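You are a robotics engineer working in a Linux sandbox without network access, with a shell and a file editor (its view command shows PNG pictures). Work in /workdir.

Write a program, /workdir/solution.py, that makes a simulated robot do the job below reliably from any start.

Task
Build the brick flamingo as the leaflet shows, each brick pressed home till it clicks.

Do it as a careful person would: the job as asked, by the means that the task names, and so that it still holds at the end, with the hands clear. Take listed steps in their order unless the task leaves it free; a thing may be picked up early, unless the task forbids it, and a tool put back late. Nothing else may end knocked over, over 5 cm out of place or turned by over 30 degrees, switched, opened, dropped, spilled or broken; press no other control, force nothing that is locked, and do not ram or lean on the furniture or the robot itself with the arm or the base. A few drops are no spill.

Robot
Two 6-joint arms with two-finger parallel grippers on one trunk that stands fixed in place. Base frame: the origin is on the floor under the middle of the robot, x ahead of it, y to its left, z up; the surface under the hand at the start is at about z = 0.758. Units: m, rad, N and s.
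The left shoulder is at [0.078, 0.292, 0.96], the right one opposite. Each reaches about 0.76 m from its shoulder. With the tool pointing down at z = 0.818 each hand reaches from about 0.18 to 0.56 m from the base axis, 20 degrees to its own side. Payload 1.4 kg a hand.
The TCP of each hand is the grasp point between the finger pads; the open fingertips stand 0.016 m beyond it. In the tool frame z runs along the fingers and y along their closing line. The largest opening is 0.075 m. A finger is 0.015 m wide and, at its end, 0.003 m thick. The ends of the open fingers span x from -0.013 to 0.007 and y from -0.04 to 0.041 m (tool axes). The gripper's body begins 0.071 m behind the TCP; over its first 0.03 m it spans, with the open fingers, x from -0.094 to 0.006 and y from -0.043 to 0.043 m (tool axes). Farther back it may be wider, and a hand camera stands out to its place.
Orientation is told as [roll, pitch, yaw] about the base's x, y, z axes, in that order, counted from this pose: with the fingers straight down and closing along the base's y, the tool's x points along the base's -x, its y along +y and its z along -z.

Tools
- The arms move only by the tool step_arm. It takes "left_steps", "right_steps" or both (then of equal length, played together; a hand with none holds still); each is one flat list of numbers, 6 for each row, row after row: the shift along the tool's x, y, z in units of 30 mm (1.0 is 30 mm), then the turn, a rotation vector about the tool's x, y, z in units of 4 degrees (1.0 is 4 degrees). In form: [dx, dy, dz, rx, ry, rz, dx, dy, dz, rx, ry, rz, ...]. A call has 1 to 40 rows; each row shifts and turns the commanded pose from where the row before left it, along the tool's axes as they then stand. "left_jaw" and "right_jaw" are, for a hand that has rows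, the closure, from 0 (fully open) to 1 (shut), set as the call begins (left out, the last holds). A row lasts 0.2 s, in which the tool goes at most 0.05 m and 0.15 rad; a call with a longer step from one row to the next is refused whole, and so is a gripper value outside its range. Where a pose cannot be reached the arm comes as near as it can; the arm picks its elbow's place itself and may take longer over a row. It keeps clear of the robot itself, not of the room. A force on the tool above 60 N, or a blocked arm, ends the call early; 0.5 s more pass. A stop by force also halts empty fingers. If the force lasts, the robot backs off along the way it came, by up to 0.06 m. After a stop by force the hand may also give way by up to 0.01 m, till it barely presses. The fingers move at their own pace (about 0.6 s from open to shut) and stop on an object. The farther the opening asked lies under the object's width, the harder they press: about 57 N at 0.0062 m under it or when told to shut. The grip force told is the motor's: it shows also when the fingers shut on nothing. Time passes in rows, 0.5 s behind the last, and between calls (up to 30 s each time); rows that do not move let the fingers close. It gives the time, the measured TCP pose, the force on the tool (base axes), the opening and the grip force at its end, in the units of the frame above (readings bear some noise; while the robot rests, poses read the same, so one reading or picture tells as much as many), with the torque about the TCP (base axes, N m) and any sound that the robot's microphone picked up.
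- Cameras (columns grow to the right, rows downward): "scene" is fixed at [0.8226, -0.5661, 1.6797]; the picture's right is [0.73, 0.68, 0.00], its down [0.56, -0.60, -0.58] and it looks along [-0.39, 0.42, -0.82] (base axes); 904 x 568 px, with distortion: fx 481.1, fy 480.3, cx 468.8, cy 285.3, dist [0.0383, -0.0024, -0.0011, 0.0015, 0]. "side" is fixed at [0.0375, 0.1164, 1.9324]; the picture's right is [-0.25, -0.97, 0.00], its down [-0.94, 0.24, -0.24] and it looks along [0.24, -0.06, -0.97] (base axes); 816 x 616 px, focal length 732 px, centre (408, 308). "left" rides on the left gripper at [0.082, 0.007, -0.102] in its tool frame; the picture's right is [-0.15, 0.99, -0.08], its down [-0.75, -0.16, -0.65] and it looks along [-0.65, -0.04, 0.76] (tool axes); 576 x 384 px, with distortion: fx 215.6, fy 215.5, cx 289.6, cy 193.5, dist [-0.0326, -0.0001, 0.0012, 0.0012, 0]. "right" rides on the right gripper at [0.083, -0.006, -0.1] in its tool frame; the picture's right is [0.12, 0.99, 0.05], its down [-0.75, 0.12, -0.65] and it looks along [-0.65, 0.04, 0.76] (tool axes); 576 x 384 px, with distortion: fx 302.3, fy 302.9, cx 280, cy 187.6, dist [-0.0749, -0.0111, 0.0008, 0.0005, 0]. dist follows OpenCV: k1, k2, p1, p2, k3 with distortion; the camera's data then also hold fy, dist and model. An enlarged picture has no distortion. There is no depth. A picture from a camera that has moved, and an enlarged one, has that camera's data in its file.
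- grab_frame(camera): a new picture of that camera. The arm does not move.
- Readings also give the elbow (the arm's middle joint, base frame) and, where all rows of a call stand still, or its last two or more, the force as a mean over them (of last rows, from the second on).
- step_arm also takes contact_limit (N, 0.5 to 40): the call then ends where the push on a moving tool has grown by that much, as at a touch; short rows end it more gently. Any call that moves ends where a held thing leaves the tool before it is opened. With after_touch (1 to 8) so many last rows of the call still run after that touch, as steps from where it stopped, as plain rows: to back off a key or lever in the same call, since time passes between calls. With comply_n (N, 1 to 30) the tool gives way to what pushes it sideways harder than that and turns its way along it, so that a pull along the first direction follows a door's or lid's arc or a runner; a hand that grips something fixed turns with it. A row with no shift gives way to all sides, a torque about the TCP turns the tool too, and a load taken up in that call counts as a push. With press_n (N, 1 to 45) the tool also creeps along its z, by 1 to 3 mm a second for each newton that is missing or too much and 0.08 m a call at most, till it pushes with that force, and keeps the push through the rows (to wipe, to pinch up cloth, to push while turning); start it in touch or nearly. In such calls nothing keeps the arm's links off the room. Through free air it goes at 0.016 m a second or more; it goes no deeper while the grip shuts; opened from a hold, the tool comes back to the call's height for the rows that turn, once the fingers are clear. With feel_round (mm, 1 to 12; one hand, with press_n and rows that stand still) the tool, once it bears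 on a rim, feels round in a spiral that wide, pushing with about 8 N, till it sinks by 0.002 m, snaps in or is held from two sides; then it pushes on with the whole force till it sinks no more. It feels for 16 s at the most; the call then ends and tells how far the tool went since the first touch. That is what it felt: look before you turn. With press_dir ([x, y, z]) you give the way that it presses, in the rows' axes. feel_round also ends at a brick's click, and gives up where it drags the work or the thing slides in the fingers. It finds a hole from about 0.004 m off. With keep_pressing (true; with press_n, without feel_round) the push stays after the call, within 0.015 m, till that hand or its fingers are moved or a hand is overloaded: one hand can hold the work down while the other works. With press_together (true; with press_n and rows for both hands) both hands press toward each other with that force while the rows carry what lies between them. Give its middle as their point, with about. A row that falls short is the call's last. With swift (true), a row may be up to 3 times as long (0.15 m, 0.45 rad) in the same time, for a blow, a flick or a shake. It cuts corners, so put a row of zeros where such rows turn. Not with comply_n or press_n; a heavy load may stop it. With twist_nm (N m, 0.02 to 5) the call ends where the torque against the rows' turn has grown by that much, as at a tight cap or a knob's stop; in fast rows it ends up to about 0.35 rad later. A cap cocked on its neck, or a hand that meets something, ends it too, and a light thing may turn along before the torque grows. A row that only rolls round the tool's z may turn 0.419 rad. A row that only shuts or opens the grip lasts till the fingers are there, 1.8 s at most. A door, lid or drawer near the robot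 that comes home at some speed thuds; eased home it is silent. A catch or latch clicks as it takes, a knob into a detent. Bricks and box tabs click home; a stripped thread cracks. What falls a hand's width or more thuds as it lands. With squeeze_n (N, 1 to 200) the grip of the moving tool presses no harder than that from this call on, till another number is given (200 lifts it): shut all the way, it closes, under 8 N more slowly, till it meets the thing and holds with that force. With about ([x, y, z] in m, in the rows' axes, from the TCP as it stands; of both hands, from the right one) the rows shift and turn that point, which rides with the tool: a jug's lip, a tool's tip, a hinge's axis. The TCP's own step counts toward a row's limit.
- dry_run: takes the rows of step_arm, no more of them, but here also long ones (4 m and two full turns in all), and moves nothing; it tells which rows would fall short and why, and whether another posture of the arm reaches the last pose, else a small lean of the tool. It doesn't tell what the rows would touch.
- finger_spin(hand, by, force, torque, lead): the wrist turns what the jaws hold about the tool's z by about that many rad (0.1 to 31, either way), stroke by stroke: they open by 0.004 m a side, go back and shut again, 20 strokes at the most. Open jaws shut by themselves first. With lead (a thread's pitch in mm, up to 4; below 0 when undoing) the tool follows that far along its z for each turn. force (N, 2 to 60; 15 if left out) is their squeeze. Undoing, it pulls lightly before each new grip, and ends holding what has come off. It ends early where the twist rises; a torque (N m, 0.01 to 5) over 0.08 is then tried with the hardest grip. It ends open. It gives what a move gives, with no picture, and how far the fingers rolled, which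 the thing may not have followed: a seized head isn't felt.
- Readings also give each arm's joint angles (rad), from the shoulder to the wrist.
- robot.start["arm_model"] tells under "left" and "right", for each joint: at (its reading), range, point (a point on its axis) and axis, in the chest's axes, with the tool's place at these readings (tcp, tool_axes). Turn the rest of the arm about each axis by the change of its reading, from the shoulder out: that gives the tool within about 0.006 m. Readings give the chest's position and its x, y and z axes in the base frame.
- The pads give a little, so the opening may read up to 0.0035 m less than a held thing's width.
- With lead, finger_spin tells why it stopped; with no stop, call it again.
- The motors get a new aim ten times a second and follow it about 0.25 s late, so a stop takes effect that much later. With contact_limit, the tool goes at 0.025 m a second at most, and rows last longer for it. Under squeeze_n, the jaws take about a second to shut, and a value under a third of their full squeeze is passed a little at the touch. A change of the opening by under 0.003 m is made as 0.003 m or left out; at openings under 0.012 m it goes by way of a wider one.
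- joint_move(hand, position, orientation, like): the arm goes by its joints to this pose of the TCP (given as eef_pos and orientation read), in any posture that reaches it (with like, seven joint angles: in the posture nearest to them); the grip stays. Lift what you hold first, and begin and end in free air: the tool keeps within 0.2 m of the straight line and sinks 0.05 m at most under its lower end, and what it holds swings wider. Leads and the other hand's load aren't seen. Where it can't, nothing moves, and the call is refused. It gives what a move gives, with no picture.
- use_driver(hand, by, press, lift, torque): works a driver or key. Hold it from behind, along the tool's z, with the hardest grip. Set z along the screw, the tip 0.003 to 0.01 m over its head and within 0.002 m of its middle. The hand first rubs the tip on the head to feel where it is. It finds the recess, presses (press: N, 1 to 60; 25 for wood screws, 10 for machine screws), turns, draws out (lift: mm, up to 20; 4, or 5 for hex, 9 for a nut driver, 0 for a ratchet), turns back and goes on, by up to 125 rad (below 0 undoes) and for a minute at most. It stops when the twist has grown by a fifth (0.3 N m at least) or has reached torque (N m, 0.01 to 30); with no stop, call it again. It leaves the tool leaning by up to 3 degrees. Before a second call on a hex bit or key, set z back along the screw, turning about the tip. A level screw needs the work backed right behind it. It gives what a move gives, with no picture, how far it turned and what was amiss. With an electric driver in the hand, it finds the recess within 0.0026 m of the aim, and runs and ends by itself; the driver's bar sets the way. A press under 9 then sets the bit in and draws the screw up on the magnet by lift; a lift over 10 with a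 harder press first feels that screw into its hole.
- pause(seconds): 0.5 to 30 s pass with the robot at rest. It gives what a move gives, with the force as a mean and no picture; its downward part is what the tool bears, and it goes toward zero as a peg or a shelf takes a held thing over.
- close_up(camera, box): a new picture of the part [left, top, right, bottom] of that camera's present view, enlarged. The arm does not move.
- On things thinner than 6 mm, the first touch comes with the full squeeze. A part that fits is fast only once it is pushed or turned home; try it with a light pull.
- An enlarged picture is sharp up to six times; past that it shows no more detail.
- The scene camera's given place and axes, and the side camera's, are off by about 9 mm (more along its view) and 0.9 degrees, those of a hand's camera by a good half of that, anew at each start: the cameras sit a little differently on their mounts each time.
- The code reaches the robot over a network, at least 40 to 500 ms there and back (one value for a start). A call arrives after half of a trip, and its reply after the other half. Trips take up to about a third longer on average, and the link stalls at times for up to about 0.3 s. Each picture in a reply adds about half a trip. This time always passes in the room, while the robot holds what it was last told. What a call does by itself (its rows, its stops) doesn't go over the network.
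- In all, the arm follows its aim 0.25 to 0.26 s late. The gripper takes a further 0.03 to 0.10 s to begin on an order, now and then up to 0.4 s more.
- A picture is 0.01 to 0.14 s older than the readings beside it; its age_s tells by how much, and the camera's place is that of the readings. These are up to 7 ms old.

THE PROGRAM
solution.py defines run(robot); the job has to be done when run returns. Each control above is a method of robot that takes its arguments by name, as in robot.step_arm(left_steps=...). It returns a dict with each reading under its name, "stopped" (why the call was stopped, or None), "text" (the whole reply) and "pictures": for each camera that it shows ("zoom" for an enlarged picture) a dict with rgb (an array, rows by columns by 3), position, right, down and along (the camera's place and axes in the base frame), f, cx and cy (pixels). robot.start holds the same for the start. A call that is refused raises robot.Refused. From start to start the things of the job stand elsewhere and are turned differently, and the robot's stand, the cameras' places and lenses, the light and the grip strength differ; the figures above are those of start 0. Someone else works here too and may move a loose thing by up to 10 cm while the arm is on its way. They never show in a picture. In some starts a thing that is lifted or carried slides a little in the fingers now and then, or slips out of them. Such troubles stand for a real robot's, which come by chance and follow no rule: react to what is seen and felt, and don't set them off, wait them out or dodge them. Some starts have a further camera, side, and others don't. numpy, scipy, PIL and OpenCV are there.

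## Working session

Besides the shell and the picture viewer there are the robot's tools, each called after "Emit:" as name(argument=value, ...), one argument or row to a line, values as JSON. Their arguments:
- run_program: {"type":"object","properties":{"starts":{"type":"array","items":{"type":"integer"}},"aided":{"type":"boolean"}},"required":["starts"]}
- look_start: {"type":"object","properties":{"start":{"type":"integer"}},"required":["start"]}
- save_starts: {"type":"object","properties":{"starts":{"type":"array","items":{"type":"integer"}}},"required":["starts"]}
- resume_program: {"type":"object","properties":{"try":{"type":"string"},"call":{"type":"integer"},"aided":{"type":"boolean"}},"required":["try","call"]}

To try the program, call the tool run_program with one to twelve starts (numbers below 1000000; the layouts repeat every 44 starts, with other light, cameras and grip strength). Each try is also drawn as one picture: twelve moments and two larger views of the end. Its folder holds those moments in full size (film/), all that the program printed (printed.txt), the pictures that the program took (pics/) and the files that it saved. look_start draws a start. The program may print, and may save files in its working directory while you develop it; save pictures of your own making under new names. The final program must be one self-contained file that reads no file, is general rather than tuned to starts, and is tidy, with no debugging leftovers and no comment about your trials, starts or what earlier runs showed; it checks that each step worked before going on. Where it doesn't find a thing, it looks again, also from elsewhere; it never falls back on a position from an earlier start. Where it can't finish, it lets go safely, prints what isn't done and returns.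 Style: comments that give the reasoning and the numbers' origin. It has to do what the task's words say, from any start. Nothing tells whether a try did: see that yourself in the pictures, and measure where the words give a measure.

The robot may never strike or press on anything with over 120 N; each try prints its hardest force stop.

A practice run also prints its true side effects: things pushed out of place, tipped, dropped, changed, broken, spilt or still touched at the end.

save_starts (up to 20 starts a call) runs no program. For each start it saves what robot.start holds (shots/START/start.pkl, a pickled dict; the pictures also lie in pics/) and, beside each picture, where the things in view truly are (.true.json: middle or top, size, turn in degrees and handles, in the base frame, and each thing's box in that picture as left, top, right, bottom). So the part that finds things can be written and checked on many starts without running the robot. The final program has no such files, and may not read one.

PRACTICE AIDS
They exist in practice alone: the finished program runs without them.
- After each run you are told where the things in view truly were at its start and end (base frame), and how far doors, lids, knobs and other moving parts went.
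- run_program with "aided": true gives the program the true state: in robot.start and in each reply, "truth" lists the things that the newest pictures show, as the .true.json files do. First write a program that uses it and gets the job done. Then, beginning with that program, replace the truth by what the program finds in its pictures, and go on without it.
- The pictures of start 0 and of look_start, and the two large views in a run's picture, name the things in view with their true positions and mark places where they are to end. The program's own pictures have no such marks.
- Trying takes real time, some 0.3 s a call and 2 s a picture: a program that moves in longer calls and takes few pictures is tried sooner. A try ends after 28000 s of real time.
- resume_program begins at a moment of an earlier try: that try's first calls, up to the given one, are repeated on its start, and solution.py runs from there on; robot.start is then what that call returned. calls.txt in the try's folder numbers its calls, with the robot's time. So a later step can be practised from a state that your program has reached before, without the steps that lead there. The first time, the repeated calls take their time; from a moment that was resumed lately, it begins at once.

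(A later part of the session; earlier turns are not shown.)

```bash
cd /workdir && cat src/a_geom.py src/b_shapes.py
```

```text
import itertools

import cv2
import numpy as np
from scipy import ndimage, optimize
from scipy.spatial import ConvexHull
from scipy.spatial.transform import Rotation

MM = 0.001
DEG = np.pi / 180
EX, EY, EZ = np.eye(3)
from devtools import trace, keep, mmdeg, checkpoint  # DEV


# ----------------------------------------------------------------------------
# Rigid frames (4 x 4 matrices)
# ----------------------------------------------------------------------------

def frame(rotation=None, position=(0, 0, 0)):
    T = np.eye(4)
    if rotation is not None:
        T[:3, :3] = rotation
    T[:3, 3] = position
    return T


def shift(x=0.0, y=0.0, z=0.0):
    return frame(position=(x, y, z))


def turn(rotvec):
    return frame(cv2.Rodrigues(np.asarray(rotvec, float))[0])


def spin(axis, angle):
    """A turn about a unit axis, or a stack of them for an array of angles."""
    cross = np.zeros((4, 4))
    cross[:3, :3] = np.cross(np.eye(3), axis)
    angle = np.asarray(angle)[..., None, None]
    return np.eye(4) + np.sin(angle) * cross + (1 - np.cos(angle)) * (cross @ cross)


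def rotvec_of(T):
    return Rotation.from_matrix(T[:3, :3]).as_rotvec()


def inv(T):
    return np.linalg.inv(T)


def apply(T, points):
    """Points moved by a frame; a stack of frames gives a stack of point sets."""
    place = T[:3, 3] if T.ndim == 2 else T[..., None, :3, 3]
    return np.asarray(points) @ np.swapaxes(T[..., :3, :3], -1, -2) + place


def unit(v):
    return v / (np.linalg.norm(v, axis=-1, keepdims=True) + 1e-12)


def norm(v):
    return float(np.linalg.norm(v))


def bell(vectors, width):
    return np.exp(-np.square(vectors / width).sum(-1))


def lattice(*axes):
    """All combinations of the given values, one in each row."""
    return np.stack(np.meshgrid(*axes, indexing="ij"), -1).reshape(-1, len(axes)).astype(float)


def from_twist(v):
    """Frame from six numbers: a shift and a rotation vector."""
    return frame(turn(v[3:])[:3, :3], v[:3])


def to_twist(T):
    return np.r_[T[:3, 3], rotvec_of(T)]


def yaw_of(T):
    return np.arctan2(T[1, 0], T[0, 0])


def tilt_of(T):
    return float(np.arccos(np.clip(T[2, 2], -1, 1)))


def upright(T):
    return shift(*T[:3, 3]) @ spin(EZ, yaw_of(T))


def wrap(angle, period=2 * np.pi):
    return (angle + period / 2) % period - period / 2


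def straight_way(*frames):
    """Closely spaced frames from the first, which is left out, through the others."""
    way = []
    for A, B in zip(frames, frames[1:]):
        twist = to_twist(inv(A) @ B)
        count = int(max(norm(twist[:3]) / (15 * MM), norm(twist[3:]) / (8 * DEG))) + 1
        way += [A @ from_twist(twist * (k + 1) / count) for k in range(count)]
    return np.array(way)


# ----------------------------------------------------------------------------
# Arm kinematics
# ----------------------------------------------------------------------------

FINGERS_DOWN = frame(np.diag([-1.0, 1.0, -1.0]))   # the pose that reads [0, 0, 0]


class Kinematics:
    """One arm: swing, shoulder, elbow, wrist pitch, wrist side, roll.

    Angles count from the posture with the upper arm upright, the forearm ahead
    and the fingers down. The lengths are those of robot.start["arm_model"].
    """

    AXES = np.array([EZ, EY, EY, EY, EX, EZ])

    def __init__(self, model, chest):
        used = [0, 1, 3, 4, 5, 6]                    # the third joint is fixed
        zero = np.array([0, 0, 1, 1, 1, 0]) * np.pi / 2
        T, points, limits = frame(position=chest), [], []
        for j, reading, own_axis in zip(used, zero, self.AXES):
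            axis, point = np.array(model["axis"][j]), np.array(model["point"][j])
            points.append(apply(T, point))
            sign = np.sign(T[:3, :3] @ axis @ own_axis)
            limits.append(np.sort(sign * (np.array(model["range"][j]) - reading)))
            T = T @ shift(*point) @ turn(axis * (reading - model["at"][j])) @ shift(*-point)
        self.points, self.limits = np.array(points), np.array(limits)
        self.home = shift(*apply(T, model["tcp"])) @ FINGERS_DOWN
        swing, shoulder, elbow, wrist, side, _ = self.points
        self.base = np.r_[swing[:2], shoulder[2]]
        self.shoulder_out = shoulder[0] - swing[0]
        self.upper, self.fore = norm(elbow - shoulder), norm(wrist - elbow)
        self.fore_angle = np.arctan2(*(wrist - elbow)[[0, 2]])
        self.wrist_drop = wrist[2] - side[2]
        self.wrist_in_tool = apply(inv(self.home), np.r_[wrist[:2], side[2]])

    def links(self, q):
        """How each link has moved from the zero posture; q may be a stack."""
        T, out = np.eye(4), []
        for angle, axis, point in zip(np.moveaxis(q, -1, 0), self.AXES, self.points):
            T = T @ shift(*point) @ spin(axis, angle) @ shift(*-point)
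            out.append(T)
        return out

    def forward(self, q):
        return self.links(q)[-1] @ self.home

    def torques(self, q, point, force):
        """What the joints must give for the hand to push with a force at a point."""
        return np.array([np.cross(apply(link, on_axis) - point, link[:3, :3] @ axis) @ force
                         for link, axis, on_axis in zip(self.links(q), self.AXES, self.points)])

    def inverse(self, T):
        """Joint angles for a tool frame or a stack of them; out of reach the
        elbow comes out straight."""
        R = T[..., :3, :3]
        w = T[..., :3, 3] + R @ self.wrist_in_tool - self.base
        swing = np.arctan2(w[..., 1], w[..., 0])
        c, s = np.cos(swing)[..., None], np.sin(swing)[..., None]
        M = R * [-1, 1, -1]
        ahead, left = c * M[..., 0, :] + s * M[..., 1, :], c * M[..., 1, :] - s * M[..., 0, :]
        pitch = np.arctan2(ahead[..., 2], M[..., 2, 2])
        side = -np.arcsin(np.clip(left[..., 2], -1, 1))
        roll = np.arctan2(left[..., 0], left[..., 1])
        r = np.hypot(w[..., 0], w[..., 1]) - self.shoulder_out + self.wrist_drop * np.sin(pitch)
        z = w[..., 2] + self.wrist_drop * np.cos(pitch)
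        cosine = (r * r + z * z - self.upper ** 2 - self.fore ** 2) / (2 * self.upper * self.fore)
        bend = np.arccos(np.clip(cosine, -1, 1))
        shoulder = np.arctan2(r, z) - np.arctan2(self.fore * np.sin(bend),
                                                 self.upper + self.fore * np.cos(bend))
        elbow = bend - self.fore_angle
        return np.stack([swing, shoulder, elbow, pitch - shoulder - elbow, side, roll], -1)
from a_geom import *


# ----------------------------------------------------------------------------
# Brick shapes
# ----------------------------------------------------------------------------

# Twice the usual toy-brick grid; stud and lip sizes are measured in close-ups.
PITCH = 16 * MM
BRICK_HEIGHT = 19.2 * MM
PLATE_HEIGHT = 6.4 * MM
PLAY = 0.3 * MM                # a brick's side stands this far inside its grid cell
STUD_HEIGHT = 4.2 * MM
STUD_RADIUS = 4.8 * MM
STUD_BEVEL = 0.2 * MM
HOLE_RADIUS = 3.1 * MM
SLOPE_LIP = 7.1 * MM           # upright rim at the foot of a slope
EDGE_STEP = 1.3 * MM           # spacing of the points that stand for an edge


class Convex:
    """A convex solid, kept as the planes of its faces."""

    def __init__(self, corners):
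        self.corners = np.asarray(corners, float)
        self.planes = np.unique(ConvexHull(self.corners).equations.round(7), axis=0)

    def hides(self, points, eye):
        """Which of the lines of sight from eye to the points pass through it."""
        height = points @ self.planes[:, :3].T + self.planes[:, 3] + 0.02 * MM
        rate = (eye - points) @ self.planes[:, :3].T
        t = -height / np.where(np.abs(rate) < 1e-12, 1e-12, rate)
        enter = np.where(rate < 0, t, 0).max(1)
        leave = np.where(rate >= 0, t, 1).min(1)
        return enter < leave


class Cylinders:
    """Upright cylinders of one size."""

    def __init__(self, centres, radius, bottom, top):
        self.centres = np.asarray(centres, float).reshape(-1, 2)
        self.radius, self.bottom, self.top = radius, bottom, top

    def hides(self, points, eye):
        ray = eye - points
        rise = np.where(np.abs(ray[:, 2]) < 1e-9, 1e-9, ray[:, 2])
        ends = (np.array([[self.bottom + 0.02 * MM], [self.top - 0.02 * MM]]) - points[:, 2]) / rise
        enter, leave = np.maximum(ends.min(0), 0), np.minimum(ends.max(0), 1)
        hidden = np.zeros(len(points), bool)
        k = np.flatnonzero(enter < leave)
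        dx, dy = (self.centres[:, i] - points[k, i, None] for i in (0, 1))
        rx, ry = ray[k, :1], ray[k, 1:2]
        t = np.clip((dx * rx + dy * ry) / (rx * rx + ry * ry + 1e-12), enter[k, None], leave[k, None])
        hidden[k] = (np.hypot(dx - t * rx, dy - t * ry) < self.radius - 0.05 * MM).any(1)
        return hidden

    def rims(self, height, radius=None):
        """Points and tangents of a level circle on each cylinder."""
        radius = radius or self.radius
        count = 4 * int(round(2 * np.pi * radius / EDGE_STEP / 4))
        angle = (np.arange(count) + 0.5) * 2 * np.pi / count
        outward = np.c_[np.cos(angle), np.sin(angle), np.zeros(count)]
        middles = np.c_[self.centres, np.full(len(self.centres), height)]
        points = (middles[:, None] + radius * outward).reshape(-1, 3)
        return points, np.tile(np.cross(EZ, outward), (len(middles), 1))

    def flanks(self, eye):
        """Points and tangents of the upright outlines as seen from eye."""
        toward = eye[:2] - self.centres
        ratio = np.minimum(self.radius / (np.linalg.norm(toward, axis=1, keepdims=True) + 1e-9), 1)
        toward = unit(toward)
        across = toward[:, ::-1] * [-1, 1] * np.sqrt(1 - ratio ** 2)
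        feet = np.vstack([self.centres + self.radius * (toward * ratio + s * across) for s in (1, -1)])
        heights = np.arange(self.bottom + EDGE_STEP, self.top - EDGE_STEP / 2, EDGE_STEP)
        points = np.c_[np.repeat(feet, len(heights), 0), np.tile(heights, len(feet))]
        return points, np.tile(EZ, (len(points), 1))


def straight_edge(a, b):
    count = max(1, int(round(norm(b - a) / EDGE_STEP)) - 1)
    share = (np.arange(count)[:, None] + 1) / (count + 1)
    return a + share * (b - a), np.tile(unit(b - a), (count, 1))


class Shape:
    """A kind of brick. Its frame lies in the middle of its underside, z up
    through the studs and x along the flamingo; a slope falls toward +x."""

    def __init__(self, name, colour, nx, ny, height=BRICK_HEIGHT, form="box"):
        self.name, self.colour, self.height, self.form = name, colour, height, form
        self.build = nx, ny, height, form
        self.half = a, b = np.array([nx, ny]) * PITCH / 2 - PLAY
        self.symmetry = 1 if form == "slope" else 4 if nx == ny else 2
        self.turns = spin(EZ, np.arange(self.symmetry) * 2 * np.pi / self.symmetry)   # all look alike
        columns = range(1 if form == "slope" else nx)
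        centres = [((i - (nx - 1) / 2) * PITCH, (j - (ny - 1) / 2) * PITCH)
                   for i in columns for j in range(ny)]
        self.studs = Cylinders(centres, STUD_RADIUS, height, height + STUD_HEIGHT)
        if form == "round":
            self.body = Cylinders([0, 0], a, 0, height)
            edges = [self.body.rims(0), self.body.rims(height)]
            self.corners = np.vstack([points[::3] for points, _ in edges])
        else:
            profile = [(-a, 0), (a, 0), (a, height), (-a, height)]
            if form == "slope":
                profile[2:3] = [(a, SLOPE_LIP), (0, height)]
            near, far = (np.array([(x, y, z) for x, z in profile]) for y in (-b, b))
            edges = [straight_edge(p, q) for p, q in zip(near, far)]
            edges += [straight_edge(side[i - 1], side[i]) for side in (near, far)
                      for i in range(len(profile))]
            self.corners = np.vstack([near, far])
            self.body = Convex(self.corners)
        self.body_points = sum(len(points) for points, _ in edges)
        edges += [self.studs.rims(height), self.studs.rims(self.studs.top, HOLE_RADIUS),
                  self.studs.rims(self.studs.top - STUD_BEVEL, STUD_RADIUS - STUD_BEVEL)]
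        self.points, self.tangents = (np.vstack(part) for part in zip(*edges))
        self.middle = np.array([0, 0, height / 2])
        self.sole = lattice(np.linspace(-a, a, nx + 1), np.linspace(-b, b, ny + 1), [0])
        self.reach = float(np.linalg.norm(self.corners[:, :2], axis=1).max())

    def solids(self, T):
        """Corners of the body and of a box round the studs."""
        low, high = self.studs.centres.min(0) - STUD_RADIUS, self.studs.centres.max(0) + STUD_RADIUS
        return [apply(T, self.corners), apply(T, lattice(*zip(low, high), [self.studs.top]))]

    def hides(self, points, eye):
        return self.body.hides(points, eye) | self.studs.hides(points, eye)

    def edges(self, eye):
        """Points and tangents of the edges that can be seen from eye, and
        which of them belong to studs."""
        points, tangents = self.points, self.tangents
        on_stud = np.arange(len(points)) >= self.body_points
        if self.form == "round":
            flank, upright = self.body.flanks(eye)
            points, tangents = np.vstack([points, flank]), np.vstack([tangents, upright])
            on_stud = np.r_[on_stud, np.zeros(len(flank), bool)]
        seen = ~self.hides(points, eye)
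        return points[seen], tangents[seen], on_stud[seen]


def nearest_turn(shape, T, reference):
    """Of the frames that describe the same brick, the one most like the reference."""
    return max(T @ shape.turns, key=lambda option: option[:3, 0] @ reference[:3, 0])


class Finger:
    """One finger in the tool's axes, with its pad in the plane y = 0."""

    # Measured in the hand cameras' pictures (mm): the outline that they see,
    # up the outer edge, over the tip and down the pad's far edge ...
    OUTLINE = [(5.5, 7.5, -7), (6.3, 2.9, 16), (6.3, 0, 16), (-4.8, 0, 16), (-18.6, 0, 0), (-39, 1.8, -20)]
    # ... and cross-sections as (z, far x, thickness); the near side is at x = 6.5.
    SECTIONS = [(16, -5, 3), (-7, -26, 8), (-40, -66, 26)]

    def __init__(self, side):
        nodes = np.array(self.OUTLINE) * [MM, side * MM, MM]
        edges = [straight_edge(a, b) for a, b in zip(nodes, nodes[1:])]
        self.points, self.tangents = (np.vstack(part) for part in zip(*edges))
        rings = [[(x, y, z + 0.5) for x in (7, far - 0.5) for y in (-0.3, thick + 0.5)]
                 for z, far, thick in self.SECTIONS]
        self.pieces = [Convex(np.array(a + b) * [MM, side * MM, MM]) for a, b in zip(rings, rings[1:])]

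    def hides(self, points, eye):
        return np.any([piece.hides(points, eye) for piece in self.pieces], axis=0)


class Jaws:
    """Both fingers at a given opening, in the tool's frame."""

    FINGERS = {side: Finger(side) for side in (1, -1)}

    def __init__(self, gap):
        self.placed = [(finger, side * gap / 2 * EY) for side, finger in self.FINGERS.items()]

    def hides(self, points, eye):
        return np.any([finger.hides(points - at, eye - at) for finger, at in self.placed], axis=0)

    def edges(self, eye):
        points = np.vstack([finger.points + at for finger, at in self.placed])
        return points, np.vstack([finger.tangents for finger, _ in self.placed]), np.zeros(len(points), bool)


BASE = Shape("base plate", "blue", 10, 6, PLATE_HEIGHT)
GREEN_PLATE = Shape("green 2x2 plate", "green", 2, 2, PLATE_HEIGHT)
ORANGE_ROUND = Shape("orange round brick", "orange", 2, 2, form="round")
PINK_6 = Shape("pink 2x6 brick", "pink", 6, 2)
PINK_4 = Shape("pink 2x4 brick", "pink", 4, 2)
PINK_3 = Shape("pink 2x3 brick", "pink", 3, 2)
PINK_ROUND = Shape("pink round brick", "pink", 2, 2, form="round")
PINK_PLATE = Shape("pink 2x2 plate", "pink", 2, 2, PLATE_HEIGHT)
WHITE_SLOPE = Shape("white slope", "white", 2, 2, form="slope")
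RED_SLOPE = Shape("red slope", "red", 2, 2, form="slope")
BLACK_SLOPE = Shape("black slope", "black", 2, 2, form="slope")
WHITE_1 = Shape("white 1x2 brick", "white", 1, 2)
SHAPES = (BASE, GREEN_PLATE, ORANGE_ROUND, PINK_6, PINK_4, PINK_3, PINK_ROUND, PINK_PLATE,
          WHITE_SLOPE, RED_SLOPE, BLACK_SLOPE, WHITE_1)


def slot_of(shape, column, row, layer, turned=False):
    """A brick and its frame on the base plate, from the first stud that it covers."""
    nx, ny = shape.build[:2]
    place = (column + nx / 2 - 5) * PITCH, (row + ny / 2 - 3) * PITCH, PLATE_HEIGHT + layer * BRICK_HEIGHT
    return shape, shift(*place) @ spin(EZ, np.pi * turned)


# The leaflet, one line for each of its steps. Of two neighbours in one step,
# the one that leaves the fingers more room goes on first.
FLAMINGO = [
    (BASE, np.eye(4)),
    slot_of(GREEN_PLATE, 0, 0, 0),
    slot_of(ORANGE_ROUND, 3, 2, 0), slot_of(ORANGE_ROUND, 6, 2, 0),
    slot_of(ORANGE_ROUND, 3, 2, 1), slot_of(ORANGE_ROUND, 6, 2, 1),
    slot_of(PINK_6, 2, 2, 2),
    slot_of(WHITE_SLOPE, 2, 2, 3, turned=True), slot_of(PINK_4, 4, 2, 3),
    slot_of(PINK_ROUND, 6, 2, 4), slot_of(RED_SLOPE, 4, 2, 4, turned=True),
    slot_of(PINK_ROUND, 6, 2, 5),
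    slot_of(PINK_3, 6, 2, 6),
    slot_of(WHITE_1, 6, 2, 7), slot_of(BLACK_SLOPE, 7, 2, 7),
    slot_of(PINK_PLATE, 6, 2, 8),
]
```

```bash
cd /workdir && cat src/k_build.py
```

```text
from j_join import *


# ----------------------------------------------------------------------------
# Picking up, putting down and pressing on
# ----------------------------------------------------------------------------

STUD_GAP = 13 * MM        # at this opening the fingertips stand on two neighbouring studs


class Builder(Lookout):
    def pick(self, arm, brick, square, twist):
        shape, bench, planned, grip = brick.shape, self.bench, brick.pose, spin(EZ, twist) @ square
        width, span = Grips(shape, [square, grip]).width
        trace("pick", arm.hand, shape.name, planned[:3, 3] / MM, "lean", Grips(shape, [grip]).lean / DEG, "twist", twist / DEG, "pad", Grips(shape, [grip]).pad[0] / MM, arm.kin.inverse(planned @ grip))  # DEV
        bench.failed.append(planned @ grip)
        self.travel(arm, arm.above(planned @ grip, approach_height(planned @ grip)), span + 2 * FINGER_ROOM)
        place, radius = planned[:3, 3], shape.reach + 25 * MM
        self.take_in(arm.look(ball(place, radius), 1.0), place, radius + 40 * MM, brick, place[2])
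        if brick not in bench.loose:
            self.last_seen = place
            raise Interrupted(f"the {shape.name} is no longer there")
        goal = brick.pose @ grip
        if off_by(shape, inv(planned) @ brick.pose) > 12 * MM or arm.ease(goal) < -0.02:
            raise Interrupted(f"the {shape.name} has moved")
        arm.glide(shift(z=LIFT) @ goal, shift(z=3 * MM) @ goal)
        # Seen between the fingertips, the brick is placed free of the arm's errors.
        fit = self.sight_brick(arm, shape, brick.pose, 6 * MM)
        seen = resting(arm.camera @ fit.pose)
        trace("   down", fit.score, (seen - brick.pose)[:3, 3] / MM, (arm.pose - seen @ grip)[:3, 3] / MM)  # DEV
        if fit.score < 0.4:
            raise Interrupted(f"the {shape.name} is not between the fingers")
        brick.pose = frame(brick.pose[:3, :3], seen[:3, 3])
        arm.settle(brick.pose @ grip, 1.2 * MM)
        trace("   settled", (arm.pose - brick.pose @ grip)[:3, 3] / MM)  # DEV
        if (arm.pose - brick.pose @ grip)[2, 3] > shape.height / 4 + 1.5 * MM:
            raise Interrupted(f"something keeps the fingers from the {shape.name}")
        arm.send([arm.read] * 2, 10 * MM, gap=0)
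        if not width - 4 * MM < arm.gap < span + 4 * MM:
            raise Interrupted(f"the fingers did not shut on the sides of the {shape.name}")
        bench.loose.remove(brick)
        bench.failed.pop()
        arm.held, brick.pose = brick, inv(square)
        arm.glide(arm.above(arm.pose, 45 * MM))
        self.check_hold(arm)
        trace("   held", mmdeg(grip @ brick.pose), arm.gap / MM)  # DEV

    @staticmethod
    def sight_brick(arm, shape, guess, radius):
        picture = arm.look(ball(apply(guess, shape.middle), shape.reach + radius), 1.0)
        return locate(picture, [(shape, np.eye(4))], guess, radius)

    def check_hold(self, arm):
        """Measure how the brick sits in the fingers; it may have slid or turned."""
        brick = arm.held
        if arm.gap < 8 * MM:
            raise Interrupted(f"the {brick.shape.name} slipped out")
        picture = arm.look(ball(apply(arm.pose @ brick.pose, brick.shape.middle), brick.shape.reach + 10 * MM), 1.0)
        slips = (shift(*PAD + 7 * MM * depth * EZ) @ turn([0, 10 * DEG * pitch, 12 * DEG * twist]) @ shift(*-PAD)
                 for pitch, depth, twist in sorted(lattice(range(-3, 4), [0, 1], range(-2, 3)), key=norm)
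                 if not twist or not (pitch or depth))
        fit = best_fit((locate(picture, [(brick.shape, np.eye(4))], arm.pose @ slip @ brick.pose, 6 * MM)
                        for slip in slips), 0.62)
        trace("   hold", fit.score)  # DEV
        keep("hold", n=arm.robot.n, shape=brick.shape.name, pose=fit.pose, mount=arm.mount, gap=arm.gap)  # DEV
        if fit.score < 0.35:
            raise Interrupted(f"the {brick.shape.name} is not seen in the fingers")
        brick.pose = arm.mount @ fit.pose

    def put_down(self, arm, spot):
        brick = arm.held
        trace("put", arm.hand, brick.shape.name, spot[:3, 3] / MM, yaw_of(spot) / DEG)  # DEV
        self.travel(arm, arm.above(spot @ inv(brick.pose), 45 * MM))
        self.check_hold(arm)
        goal = spot @ inv(brick.pose)
        if arm.ease(goal) < -0.02:
            raise Interrupted(f"the {brick.shape.name} has turned in the fingers")
        # The arm is soft enough to stop harmlessly on a tray's floor, 5 mm higher.
        self.land(arm, goal, spot[:3, 3], 10 * MM)
        trace("   landed", mmdeg(inv(spot) @ arm.pose @ brick.pose))  # DEV
        if (arm.pose - goal)[2, 3] > 10 * MM:
            paint(self.bench.clutter, apply(spot, brick.shape.sole), 1)
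            raise Interrupted("something lies where the brick was to be put down")
        self.release(arm, arm.read, 2 * FINGER_ROOM)
        self.bench.loose.append(brick)
        arm.glide(arm.above(arm.pose, 45 * MM))

    @staticmethod
    def land(arm, goal, point, step):
        """Go down to goal and rest lightly on what is there."""
        commands = arm.leading(arm.kin.inverse(straight_way(arm.pose, goal)))
        arm.send(commands + [commands[-1] + TOUCH * arm.bearing(goal, point)], step)

    @staticmethod
    def release(arm, command, extra):
        """Take the load off before opening, or the hand would lunge."""
        brick = arm.held
        arm.send([command], 10 * MM)
        arm.held, brick.pose = None, resting(arm.pose @ brick.pose)
        arm.grip(arm.gap + extra)

    def attach(self, arm, slot):
        bench, brick, step = self.bench, arm.held, len(self.bench.built)
        trace("attach", arm.hand, brick.shape.name, arm.kin.inverse(bench.plate @ slot @ inv(brick.pose)))  # DEV
        joining = Joining(bench, arm, slot)
        self.travel(arm, joining.tool_for(1, LIFT))
        self.check_hold(arm)
        self.release(arm, joining.run(), 5 * MM if brick.shape is GREEN_PLATE else 2 * FINGER_ROOM)
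        arm.glide(arm.above(arm.pose, LIFT), step=8 * MM)
        bench.built = FLAMINGO[:step + 1]
        if not joining.clicked:
            self.press_top(arm, step)

    def press_top(self, arm, step):
        """Press a brick that sits on its studs home with the fingertips on two of its own."""
        bench, (shape, slot) = self.bench, FLAMINGO[step]
        seat, clicks = apply(inv(slot), seat_of(step)), arm.clicks
        for force, aside in PUSHES[1:]:
            along = np.clip(seat[0] + aside * MM, *shape.studs.centres[[0, -1], 0])
            touches = Grips(shape, [shift(along) @ spin(EZ, heading * DEG) @ leaning_hand(lean * DEG, shape.studs.top + 5 * MM)
                                    for heading in range(0, 360, 180 if len(shape.studs.centres) == 2 else 90)
                                    for lean in range(-30, 31, 10)])
            touches.width[:] = STUD_GAP
            cost = fitting_cost(arm, touches, step, bench.plate, bench.relief())[0]
            touch = slot @ touches.frames[cost.argmin()]
            self.travel(arm, arm.above(bench.plate @ touch, 20 * MM), STUD_GAP)
            picture = arm.look(ball((bench.plate @ slot)[:3, 3], 48 * MM), 1.0)
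            fit = locate(picture, bench.built, bench.plate, 7 * MM)
            trace("   top", fit.score, mmdeg(inv(bench.plate) @ picture.camera @ fit.pose))  # DEV
            bench.plate = upright(picture.camera @ fit.pose @ slot) @ inv(slot)
            arm.glide(bench.plate @ touch)
            arm.settle(bench.plate @ touch, 1.5 * MM)
            trace("   top settled", mmdeg(inv(bench.plate @ touch) @ arm.pose))  # DEV
            landed = arm.sent + arm.kin.inverse(shift(z=-5 * MM) @ arm.pose) - arm.joints
            push = arm.bearing(arm.pose, apply(bench.plate @ slot, along * EX))
            arm.send([landed] + [landed + force * push] * 3 + [landed], 7 * MM)
            trace("   top press", force, arm.clicks > clicks, mmdeg(inv(bench.plate @ touch) @ arm.pose))  # DEV
            arm.glide(arm.above(arm.pose, LIFT), step=8 * MM)
            if arm.clicks > clicks:
                return

    def deliver(self, arm, route=None):
        """Take the held brick to the model, or to a spot from which it can go on."""
        bench, brick = self.bench, arm.held
        route = route or Route(bench, self.arms, brick)
        grips = Grips(brick.shape, [inv(brick.pose)])
        fitting = route.fitting(arm, grips)[:, 0]
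        stopping = route.stopping(arm, grips)[:, 0] if fitting.min() > REGRIP + 2 else np.zeros(0)
        trace("deliver", fitting, stopping.min(initial=np.inf))  # DEV
        if stopping.min(initial=np.inf) + 1 < fitting.min():
            self.put_down(arm, route.spots[stopping.argmin()])
        elif np.isfinite(fitting.min()):
            planned = bench.plate
            if not self.check_build(arm):
                self.find_build()
            if off_by(BASE, inv(planned) @ bench.plate) > 15 * MM:
                raise Interrupted("the model has moved")
            self.attach(arm, FLAMINGO[route.step][1] @ brick.shape.turns[fitting.argmin()])
        else:
            raise GiveUp(f"there is no way to go on with the {brick.shape.name}")

    def advance(self):
        """Do the next thing that brings the next brick nearer to its place."""
        bench = self.bench
        if self.active and self.active.held:
            self.check_hold(self.active)
            return self.deliver(self.active)
        shape = FLAMINGO[len(bench.built)][0]
        self.search([shape], self.last_seen)
        self.last_seen = None
        options = []
        for brick in sorted((brick for brick in bench.loose if brick.shape is shape),
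                            key=lambda brick: norm((brick.pose - bench.plate)[:3, 3])):
            route = Route(bench, self.arms, brick)
            options.append((*route.first_grip(brick), brick, route))
            if options[-1][0] < REGRIP + 1:
                break
        if not options:
            raise GiveUp(f"no {shape.name} was found")
        cost, arm, grip, twist, brick, route = min(options, key=lambda option: option[0])
        trace("plan", [option[0] for option in options])  # DEV
        if not np.isfinite(cost):
            raise GiveUp(f"the {shape.name} cannot be brought to its place")
        self.pick(arm, brick, grip, twist)
        return self.deliver(arm, route)

    def recover(self):
        """After a step that went wrong, get the hand clear and its state known."""
        arm = self.active
        if arm is None:
            return
        if arm.held and arm.gap < 8 * MM:
            arm.held, self.last_seen = None, arm.pose[:3, 3]
        if not arm.held:
            arm.send([arm.read] * 2, 10 * MM, gap=max(arm.gap + 6 * MM, 20 * MM))
        arm.glide(arm.above(arm.pose, LIFT))
        if arm.adrift:
            arm.anchor()

    def choose_facing(self):
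        """The bare plate looks the same turned round, so the flamingo may face either way."""
        bench = self.bench
        costs = [[min(fitting_cost(arm, GRIPS[FLAMINGO[step][0]], step, plate).min() for arm in self.arms)
                  for step in range(1, len(FLAMINGO))] for plate in bench.plate @ BASE.turns]
        trace("facing", np.array(costs[0]), np.array(costs[1]))  # DEV
        bench.plate = (bench.plate @ BASE.turns)[np.minimum(costs, 50).sum(1).argmin()]

    def build(self):
        bench = self.bench
        while len(bench.built) < len(FLAMINGO):
            done = len(bench.built)
            for _ in range(5):
                checkpoint(self)  # DEV
                try:
                    self.advance()
                except Interrupted as why:
                    trace("INTERRUPTED", why)  # DEV
                    self.recover()
                if len(bench.built) > done:
                    trace("BUILT", done)  # DEV
                    break
            else:
                raise GiveUp("too many attempts failed")


def finish(builder):
    try:
        if builder.bench.plate is None:
            builder.survey()
            builder.choose_facing()
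        builder.build()
    except GiveUp as why:
        print("Not done:", why)
    if builder.active and not builder.active.held:
        builder.park(builder.active)


def run(robot):
    finish(Builder(robot))
```

```bash
cd /workdir && cat src/c_fit.py src/d_find.py
```

```text
from b_shapes import *


# ----------------------------------------------------------------------------
# Pictures, and fitting shapes to their edges
# ----------------------------------------------------------------------------

def told_frame(data):
    """A camera's frame as its data give it: x right, y down, z along the view."""
    axes = np.array([data["right"], data["down"], data["along"]], float).T
    return frame(Rotation.from_matrix(axes).as_matrix(), data["position"])


def picture_from(data, camera=None, screens=()):
    centre = data["cx"] - 0.5, data["cy"] - 0.5        # counted from the first pixel's middle
    return Picture(data["rgb"], data["f"], centre, told_frame(data) if camera is None else camera, screens)


class Picture:
    """An undistorted picture."""

    def __init__(self, rgb, f, centre, camera, screens=()):
        self.rgb = np.asarray(rgb, np.float32)
        self.size = np.array(self.rgb.shape[1::-1])
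        self.f, self.centre = f, np.asarray(centre, float)
        self.camera = camera                  # best known frame of the camera in the room
        self.screens = list(screens)          # (solid, frame in the camera) of what rides in front
        self.cache = {}

    def project(self, points):
        return points[..., :2] / np.maximum(points[..., 2:], 1e-3) * self.f + self.centre

    def rays(self, pixels):
        xy = (np.asarray(pixels, float) - self.centre) / self.f
        return np.concatenate([xy, np.ones_like(xy[..., :1])], -1)

    def inside(self, pixels, margin=2):
        return ((pixels >= margin) & (pixels <= self.size - 1 - margin)).all(-1)

    def smooth(self, sigma):
        if sigma not in self.cache:
            self.cache[sigma] = cv2.GaussianBlur(self.rgb, (0, 0), sigma)
        return self.cache[sigma]

    def faint(self, brightness):
        """The colour change per pixel at which an edge begins to count."""
        return 1.2 + 0.012 * brightness

    def directions(self, spread):
        """Edge direction at each pixel as (cos, sin) of twice its angle, so that
        light-to-dark equals dark-to-light; near zero where there is no edge."""
        key = ("directions", spread)
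        if key not in self.cache:
            image = self.smooth(0.8)
            gx, gy = (cv2.Scharr(image, -1, *d, scale=1 / 32) for d in ((1, 0), (0, 1)))
            xx, yy, xy = (gx * gx).sum(2), (gy * gy).sum(2), (gx * gy).sum(2)
            power = xx + yy
            scale = 0.6 * power + 0.4 * cv2.GaussianBlur(power, (0, 0), 1.5)
            scale += (1.5 * self.faint(image.mean(2))) ** 2
            field = np.dstack([(xx - yy) / scale, 2 * xy / scale])
            self.cache[key] = cv2.GaussianBlur(field, (0, 0), spread) if spread else field
        return self.cache[key]


def sample(image, pixels):
    """Image values at an (n, m, 2) array of pixel positions."""
    return cv2.remap(image, np.asarray(pixels, np.float32), None, cv2.INTER_LINEAR,
                     borderMode=cv2.BORDER_REPLICATE)


class Outline:
    """The visible edges of a rigid group of bricks.

    parts: (shape, frame in the group) pairs; pose: the group in the camera
    frame; screens: (solid, frame in the camera) pairs that may stand in front.
    """

    def __init__(self, picture, parts, pose, screens=(), most=2500):
        self.picture = picture
        eye, found = inv(pose)[:3, 3], []
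        for index, (shape, T) in enumerate(parts):
            points, tangents, on_stud = shape.edges(apply(inv(T), eye))
            found.append((apply(T, points), tangents @ T[:3, :3].T, on_stud,
                          np.full(len(points), index)))
        points, tangents, on_stud, part = (np.concatenate(column) for column in zip(*found))
        keep = np.flatnonzero(picture.inside(picture.project(apply(pose, points))))
        others = [(solid, inv(pose) @ T) for solid, T in [*screens, *picture.screens]]
        for solid, T in others + (list(parts) if len(parts) > 1 else []):
            keep = keep[~solid.hides(apply(inv(T), points[keep]), apply(inv(T), eye))]
        self.share = len(keep) / max(len(points), 1)
        if len(keep) > most:
            keep = keep[np.linspace(0, len(keep) - 1, most).astype(int)]
        self.points, self.tangents = points[keep], tangents[keep]
        self.on_stud, self.part = on_stud[keep], part[keep]

    def __len__(self):
        return len(self.points)

    def draw(self, pose):
        """Pixels, edge normals, and weights that discount foreshortened edges."""
        X, t = apply(pose, self.points), self.tangents @ pose[:3, :3].T
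        along = t[:, :2] - X[:, :2] / X[:, 2:] * t[:, 2:]
        weight = np.minimum(np.linalg.norm(along, axis=1), 1)
        return self.picture.project(X), unit(along)[:, ::-1] * [1, -1], weight

    def agreement(self, pose, offsets=((0, 0),), spread=0):
        """How well each point's edge direction matches the picture's, from -1
        to 1, for each pixel offset; and the points' weights."""
        pixels, normals, weight = self.draw(pose)
        field = sample(self.picture.directions(spread), pixels[:, None] + np.asarray(offsets))
        nx, ny = normals[:, :1], normals[:, 1:]
        return field[..., 0] * (nx * nx - ny * ny) + field[..., 1] * 2 * nx * ny, weight

    def score(self, pose, chosen=slice(None)):
        """Mean agreement: about 0 by chance, above 0.4 for a good fit."""
        if len(self.points[chosen]) < 10:
            return 0.0
        match, weight = self.agreement(pose)
        return float(weight[chosen] @ match[chosen, 0] / weight[chosen].sum())

    def slide(self, pose, radius, step=2.0):
        """The best (score, pose) among shifts across the view within radius (m)."""
        if len(self) < 10:
            return 0.0, pose
        middle = apply(pose, self.points.mean(0))
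        reach = max(radius * self.picture.f / middle[2], step)
        grid = np.arange(-int(reach / step), int(reach / step) + 1) * step
        offsets = np.stack(np.meshgrid(grid, grid), -1).reshape(-1, 2)
        offsets = offsets[np.hypot(*offsets.T) <= reach + step / 2]
        match, weight = self.agreement(pose, offsets, step / 2)
        scores = weight @ match / weight.sum()
        best = int(scores.argmax())
        return float(scores[best]), shift(*offsets[best] * middle[2] / self.picture.f) @ pose

    def nearby_edges(self, pixels, normals, reach):
        """Offsets along each normal at which the picture has an edge, with
        their strengths between 0 and 1."""
        steps = np.arange(-reach - 2, reach + 3, dtype=float)
        line = pixels[:, None] + steps[:, None] * normals[:, None]
        side = normals[:, None, ::-1] * [1.2, -1.2]
        image = self.picture.smooth(0.7)
        left, middle, right = (sample(image, line + k * side) for k in (-1, 0, 1))
        profile = (left + middle + right) / 3
        slope = np.linalg.norm(profile[:, 2:] - profile[:, :-2], axis=2) / 2
        before, here, after = slope[:, :-2], slope[:, 1:-1], slope[:, 2:]
        crosswise = np.linalg.norm(right - left, axis=2)[:, 2:-2] / 2.4
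        faint = self.picture.faint(profile[:, 2:-2].mean(2))
        strength = here ** 2 / (here ** 2 + 3 * crosswise ** 2 + (1.5 * faint) ** 2)
        strength *= ((here > before) & (here >= after)) * strength
        strength *= np.sqrt(here / (here.max(1, keepdims=True) + 1e-6))
        fraction = (before - after) / (2 * np.minimum(before - 2 * here + after, -1e-6))
        return steps[2:-2] + np.clip(fraction, -0.5, 0.5), strength


def belief(*spreads):
    """Information matrix for standard deviations of a frame's six freedoms."""
    return np.diag(1 / np.square(np.hstack([np.broadcast_to(s, 3) for s in spreads])))


class Fit:
    """Refines the pose of a group of bricks until its edges lie on the picture's.

    prior is a (pose, information) pair in the group's own axes. Each round
    looks for edges near the drawn ones and narrows how far they may be off.
    """

    def __init__(self, picture, parts, pose, screens=(), prior=None, blur=3.0):
        expected, trust = prior or (pose, belief(20 * MM, 10 * DEG))
        self.pose, self.information = pose, np.zeros((6, 6))
        self.outline = Outline(picture, parts, pose, screens)
        for count, width in enumerate(np.geomspace(blur, 0.7, 5)):
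            if count == 3:
                self.outline = Outline(picture, parts, self.pose, screens)
            if len(self.outline) < 20:
                break
            self.improve(width, expected, trust)
        self.score = self.outline.score(self.pose)

    def improve(self, width, expected, trust):
        outline = self.outline
        pixels, normals, weight = outline.draw(self.pose)
        offsets, strength = outline.nearby_edges(pixels, normals, int(2 * width + 2))
        X = apply(self.pose, outline.points)
        push = np.c_[normals, -(normals * X[:, :2]).sum(1) / X[:, 2]] * outline.picture.f / X[:, 2:]
        push = push @ self.pose[:3, :3]
        J = np.c_[push, np.cross(outline.points, push)]
        # Neighbouring points share their errors (bevels, shadows), so each
        # counts as if it were uncertain by a pixel plus 0.3 mm.
        weight = weight / (1 + width ** 2 / 2 + (0.3 * MM * outline.picture.f / X[:, 2]) ** 2)
        to_prior, step = to_twist(inv(self.pose) @ expected), np.zeros(6)
        for _ in range(6):
            chance = strength * np.exp(-0.5 * ((offsets - (J @ step)[:, None]) / width) ** 2)
            chance /= chance.sum(1, keepdims=True) + 0.15
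            self.information = J.T @ (J * (weight * chance.sum(1))[:, None])
            pull = J.T @ (weight * (chance * offsets).sum(1))
            step = np.linalg.solve(self.information + trust, pull + trust @ to_prior)
        self.pose = self.pose @ from_twist(step)
from c_fit import *


# ----------------------------------------------------------------------------
# Finding bricks: studs first, then the shape that carries them
# ----------------------------------------------------------------------------

WORK_AREA = np.array([[0.10, -0.80], [0.92, 0.80]])   # the table within the arms' reach
MAP_STEP = 0.6 * MM                                   # pixel size of the view from above

# Hue (degrees), saturation, and brightness against the surroundings.
# The ranges are wide on purpose: a colour only has to tell like shapes apart.
COLOURS = {"pink": ((-65, -6), (0.18, 0.62), (0, 9)), "red": ((-20, 14), (0.5, 1), (0, 9)),
           "orange": ((4, 44), (0.42, 1), (0, 9)), "green": ((50, 130), (0.25, 1), (0, 9)),
           "blue": ((180, 240), (0.18, 1), (0, 9)), "white": ((-120, 240), (0, 0.32), (0.7, 9)),
           "black": ((-120, 240), (0, 0.42), (0, 0.7))}
FORMS = list({shape.build: shape for shape in SHAPES[1:]}.values())     # one of each, whatever its colour


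def on_level(picture, pixels, height):
    """Where the rays through these pixels meet a level plane."""
    rays = unit(picture.rays(pixels)) @ picture.camera[:3, :3].T
    eye = picture.camera[:3, 3]
    return eye + rays * (height - eye[2]) / np.minimum(rays[..., 2:], -0.3)


def lens(f, centre):
    return np.array([[f, 0, centre[0]], [0, f, centre[1]], [0, 0, 1]])


def from_above(picture, height, area):
    """The picture as its camera would take it when turned straight down, where
    all stud tops at this height are circles of one size. None if it shows
    nothing of the area."""
    seen = on_level(picture, lattice(*[np.linspace(0, n, 5) for n in picture.size]), height)[:, :2]
    low, high = np.maximum(seen.min(0), area[0]), np.minimum(seen.max(0), area[1])
    if (high - low).min() < 2 * PITCH:
        return None
    eye = picture.camera[:3, 3]
    camera = frame(np.diag([1.0, -1.0, -1.0]), eye)
    f, centre = (eye[2] - height) / MAP_STEP, np.array([eye[0] - low[0], high[1] - eye[1]]) / MAP_STEP
    warp = lens(picture.f, picture.centre) @ (inv(picture.camera) @ camera)[:3, :3] @ inv(lens(f, centre))
    source = picture.smooth(0.7) if picture.f > 1.5 * f else picture.rgb
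    rgb = cv2.warpPerspective(source, warp, tuple(((high - low) / MAP_STEP).astype(int)),
                              flags=cv2.INTER_LINEAR | cv2.WARP_INVERSE_MAP)
    return Picture(rgb, f, centre, camera)


def find_studs(view):
    """Middles and strengths of the double rings that hollow studs show from
    above; the middles as x + iy, in pixels from the point under the camera."""
    y, x = np.mgrid[-11:12, -11:12]
    radius, angle = np.hypot(x, y), np.arctan2(y, x)
    rings = sum(np.exp(-0.5 * ((radius - r / MAP_STEP) / 0.7) ** 2) / r
                for r in (STUD_RADIUS - STUD_BEVEL, HOLE_RADIUS - STUD_BEVEL))
    field = view.directions(0)
    match = sum(cv2.filter2D(field[..., k], -1, rings / rings.sum() * wave(2 * angle))
                for k, wave in enumerate((np.cos, np.sin)))
    rows, columns = np.nonzero((match > 0.33) & (match == cv2.dilate(match, np.ones((21, 21)))))
    return (np.c_[columns, rows] - view.centre) @ [1, -1j], match[rows, columns]


def stud_grids(studs, strength):
    """Groups of studs that stand on one square grid, each as {cell: stud's index}."""
    pitch = PITCH / MAP_STEP
    pairs = np.argwhere(np.triu(np.abs(np.abs(studs[:, None] - studs) / pitch - 1) < 0.17))
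    taken = set()
    for i, j in sorted(pairs, key=lambda pair: -strength[pair].min()):
        if i in taken or j in taken:
            continue
        grid, queue, step = {0j: i, 1 + 0j: j}, [0j, 1 + 0j], studs[j] - studs[i]
        for cell in queue:
            for way in (1, 1j, -1, -1j):
                here = studs[grid[cell]]
                ahead = here - studs[grid[cell - way]] if cell - way in grid else step * way
                miss = np.abs(studs - here - ahead)
                if cell + way not in grid and miss.min() < 0.17 * pitch and miss.argmin() not in grid.values():
                    grid[cell + way] = miss.argmin()
                    queue.append(cell + way)
        if len(grid) > 2:
            taken.update(grid.values())
        yield grid


def colours_of(outline, pose):
    """The colour names that suit what lies inside a brick's outline."""
    picture, pixels = outline.picture, outline.draw(pose)[0]
    # Most weight goes to the sides: tops mirror the lamps and look pale.
    rim = pixels[~outline.on_stud]
    rgb, around = (np.median(sample(picture.rgb, [rim + share * (rim.mean(0) - rim) for share in shares]),
                             axis=(0, 1), keepdims=True) for shares in ((0.1, 0.2, 0.35), (-0.3, -0.6)))
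    hue, saturation, _ = cv2.cvtColor(rgb / 255, cv2.COLOR_RGB2HSV)[0, 0]
    values = wrap(hue - 60, 360) + 60, saturation, rgb.mean() / (around.mean() + 1)
    outline.values = values  # DEV
    return {name for name, ranges in COLOURS.items()
            if all(low <= value <= high for value, (low, high) in zip(values, ranges))}


def placements(grid, studs, strength, view, forms):
    """The (shape, frame in the room) pairs that would explain a grid of studs."""
    options = []
    for shape in forms:
        own = shape.studs.centres @ [1, 1j]
        cells = np.round((own - own[0]) / PITCH)
        for way in (1, 1j, -1, -1j)[:4 // shape.symmetry]:
            for origin in {seen - cell * way for seen in grid for cell in cells}:
                pairs = [(k, grid[at]) for k, at in enumerate(origin + cells * way) if at in grid]
                if len(pairs) >= 2:
                    mine, theirs = np.array(pairs).T
                    support = strength[theirs].sum() - 0.3 * len(pairs) - 0.1 * (len(own) - len(pairs))
                    options.append((support, shape, own[mine], studs[theirs]))
    options.sort(key=lambda option: -option[0])
    for support, shape, own, seen in options[:8]:
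        if support > options[0][0] - 0.3:
            # The grid's apparent size tells how far below the camera it lies.
            gain, origin = np.linalg.lstsq(np.vander(own, 2), seen, rcond=None)[0]
            middle = origin / abs(gain)
            place = view.camera[:3, 3] + [middle.real, middle.imag, -view.f / abs(gain) - shape.studs.top]
            yield shape, shift(*place) @ turn(EZ * np.angle(gain))


class Sighting:
    """A brick as one picture shows it."""

    def __init__(self, picture, shape, guess, screens=(), lean=6 * DEG):
        pose = inv(picture.camera) @ guess
        trust = belief(15 * MM, (lean, lean, 10 * DEG))
        self.fit = fit = Fit(picture, [(shape, np.eye(4))], pose, screens, (pose, trust))
        self.shape, self.pose = shape, picture.camera @ fit.pose
        self.score = min(fit.outline.score(fit.pose, part) for part in (fit.outline.on_stud, ~fit.outline.on_stud))
        # Summed over the edges, so that a whole brick beats a part of itself.
        self.evidence = (fit.score - 0.4) * len(fit.outline)
        # Seen edge-on, any long line would pass for a row of studs.
        steep = unit(inv(fit.pose)[:3, 3] - shape.height * EZ)[2] > np.sin(24 * DEG)
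        self.good = False
        if self.score > 0.5 and steep and fit.outline.share > 0.45:
            colours = colours_of(fit.outline, fit.pose)
            for kind in SHAPES:
                if kind.build == shape.build and kind.colour in colours:
                    self.shape, self.good = kind, True


def at_height(picture, guess, height):
    """The guess moved along its line of sight to this height; None if that is far.
    From afar a grid's size says little; the table's height says more."""
    eye = picture.camera[:3, 3]
    ray = guess[:3, 3] - eye
    if abs(height - guess[2, 3]) < 0.12 * abs(ray[2]) and unit(ray)[2] < -0.4:
        return frame(guess[:3, :3], eye + ray * (height - eye[2]) / ray[2])
    return None


def recognise(picture, table, area=WORK_AREA):
    """All bricks that lie studs up in a picture, best first."""
    view = from_above(picture, table + 22 * MM, area)
    if view is None:
        return []
    studs, strength = find_studs(view)
    found = []
    for grid in stud_grids(studs, strength):
        ranked = []
        for shape, guess in placements(grid, studs, strength, view, FORMS if len(grid) <= 16 else []):
            guess = at_height(picture, guess, np.clip(guess[2, 3], table - 8 * MM, table + 12 * MM))
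            if guess is not None:
                pose = inv(picture.camera) @ guess
                score, pose = Outline(picture, [(shape, np.eye(4))], pose, most=400).slide(pose, 1 * MM, 1.5)
                ranked.append((score, shape, picture.camera @ pose))
        ranked.sort(key=lambda option: -option[0])
        tried = [Sighting(picture, shape, guess) for score, shape, guess in ranked[:4]
                 if score > max(0.2, 0.6 * ranked[0][0])]
        if any(sighting.good for sighting in tried):
            found.append(max(tried, key=lambda sighting: sighting.good * sighting.evidence))
    return sorted(found, key=lambda sighting: -sighting.evidence)


def locate(picture, parts, guess, radius, screens=(), trust=None):
    """Fit a group of bricks that lies within radius of a guessed frame in the room."""
    pose = inv(picture.camera) @ guess
    step = max(2.0, radius * picture.f / pose[2, 3] / 12)
    pose = Outline(picture, parts, pose, screens, most=700).slide(pose, radius, step)[1]
    prior = None if trust is None else (pose, trust)
    rough = Fit(picture, parts, pose, screens, prior, blur=max(3.0, 1.2 * MM * picture.f / pose[2, 3]))
    return Fit(picture, parts, rough.pose, screens, prior, blur=1.5)


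def best_fit(fits, enough):
    """The first of the fits that scores well enough, or else the best."""
    tried = []
    for fit in fits:
        tried.append(fit)
        if fit.score > enough:
            break
    return max(tried, key=lambda fit: fit.score)


def recognise_build(picture, table, parts, like, screens=()):
    """The fit of the base plate and the parts on it, wherever in the picture; or None."""
    view = from_above(picture, table + BASE.studs.top, WORK_AREA)
    if view is None:
        return None
    studs, strength = find_studs(view)
    guesses = [at_height(picture, guess, np.clip(guess[2, 3], table - 30 * MM, table + 30 * MM))
               for grid in stud_grids(studs, strength) if len(grid) > 12
               for _, guess in placements(grid, studs, strength, view, [BASE])]
    fits = [locate(picture, parts, nearest_turn(BASE, guess, like) @ way, 2 * MM, screens)
            for guess in guesses if guess is not None for way in BASE.turns[:1 + (len(parts) > 2)]]
    # One stud off, most studs still match; the plate's rim does not.
    rims = [fit.outline.score(fit.pose, ~fit.outline.on_stud) for fit in fits]
    trace("   build", [(fit.score, rim) for fit, rim in zip(fits, rims)])  # DEV
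    good = [(fit.score + rim, fit) for fit, rim in zip(fits, rims) if min(fit.score, rim) > 0.45]
    return max(good, key=lambda option: option[0])[1] if good else None
```

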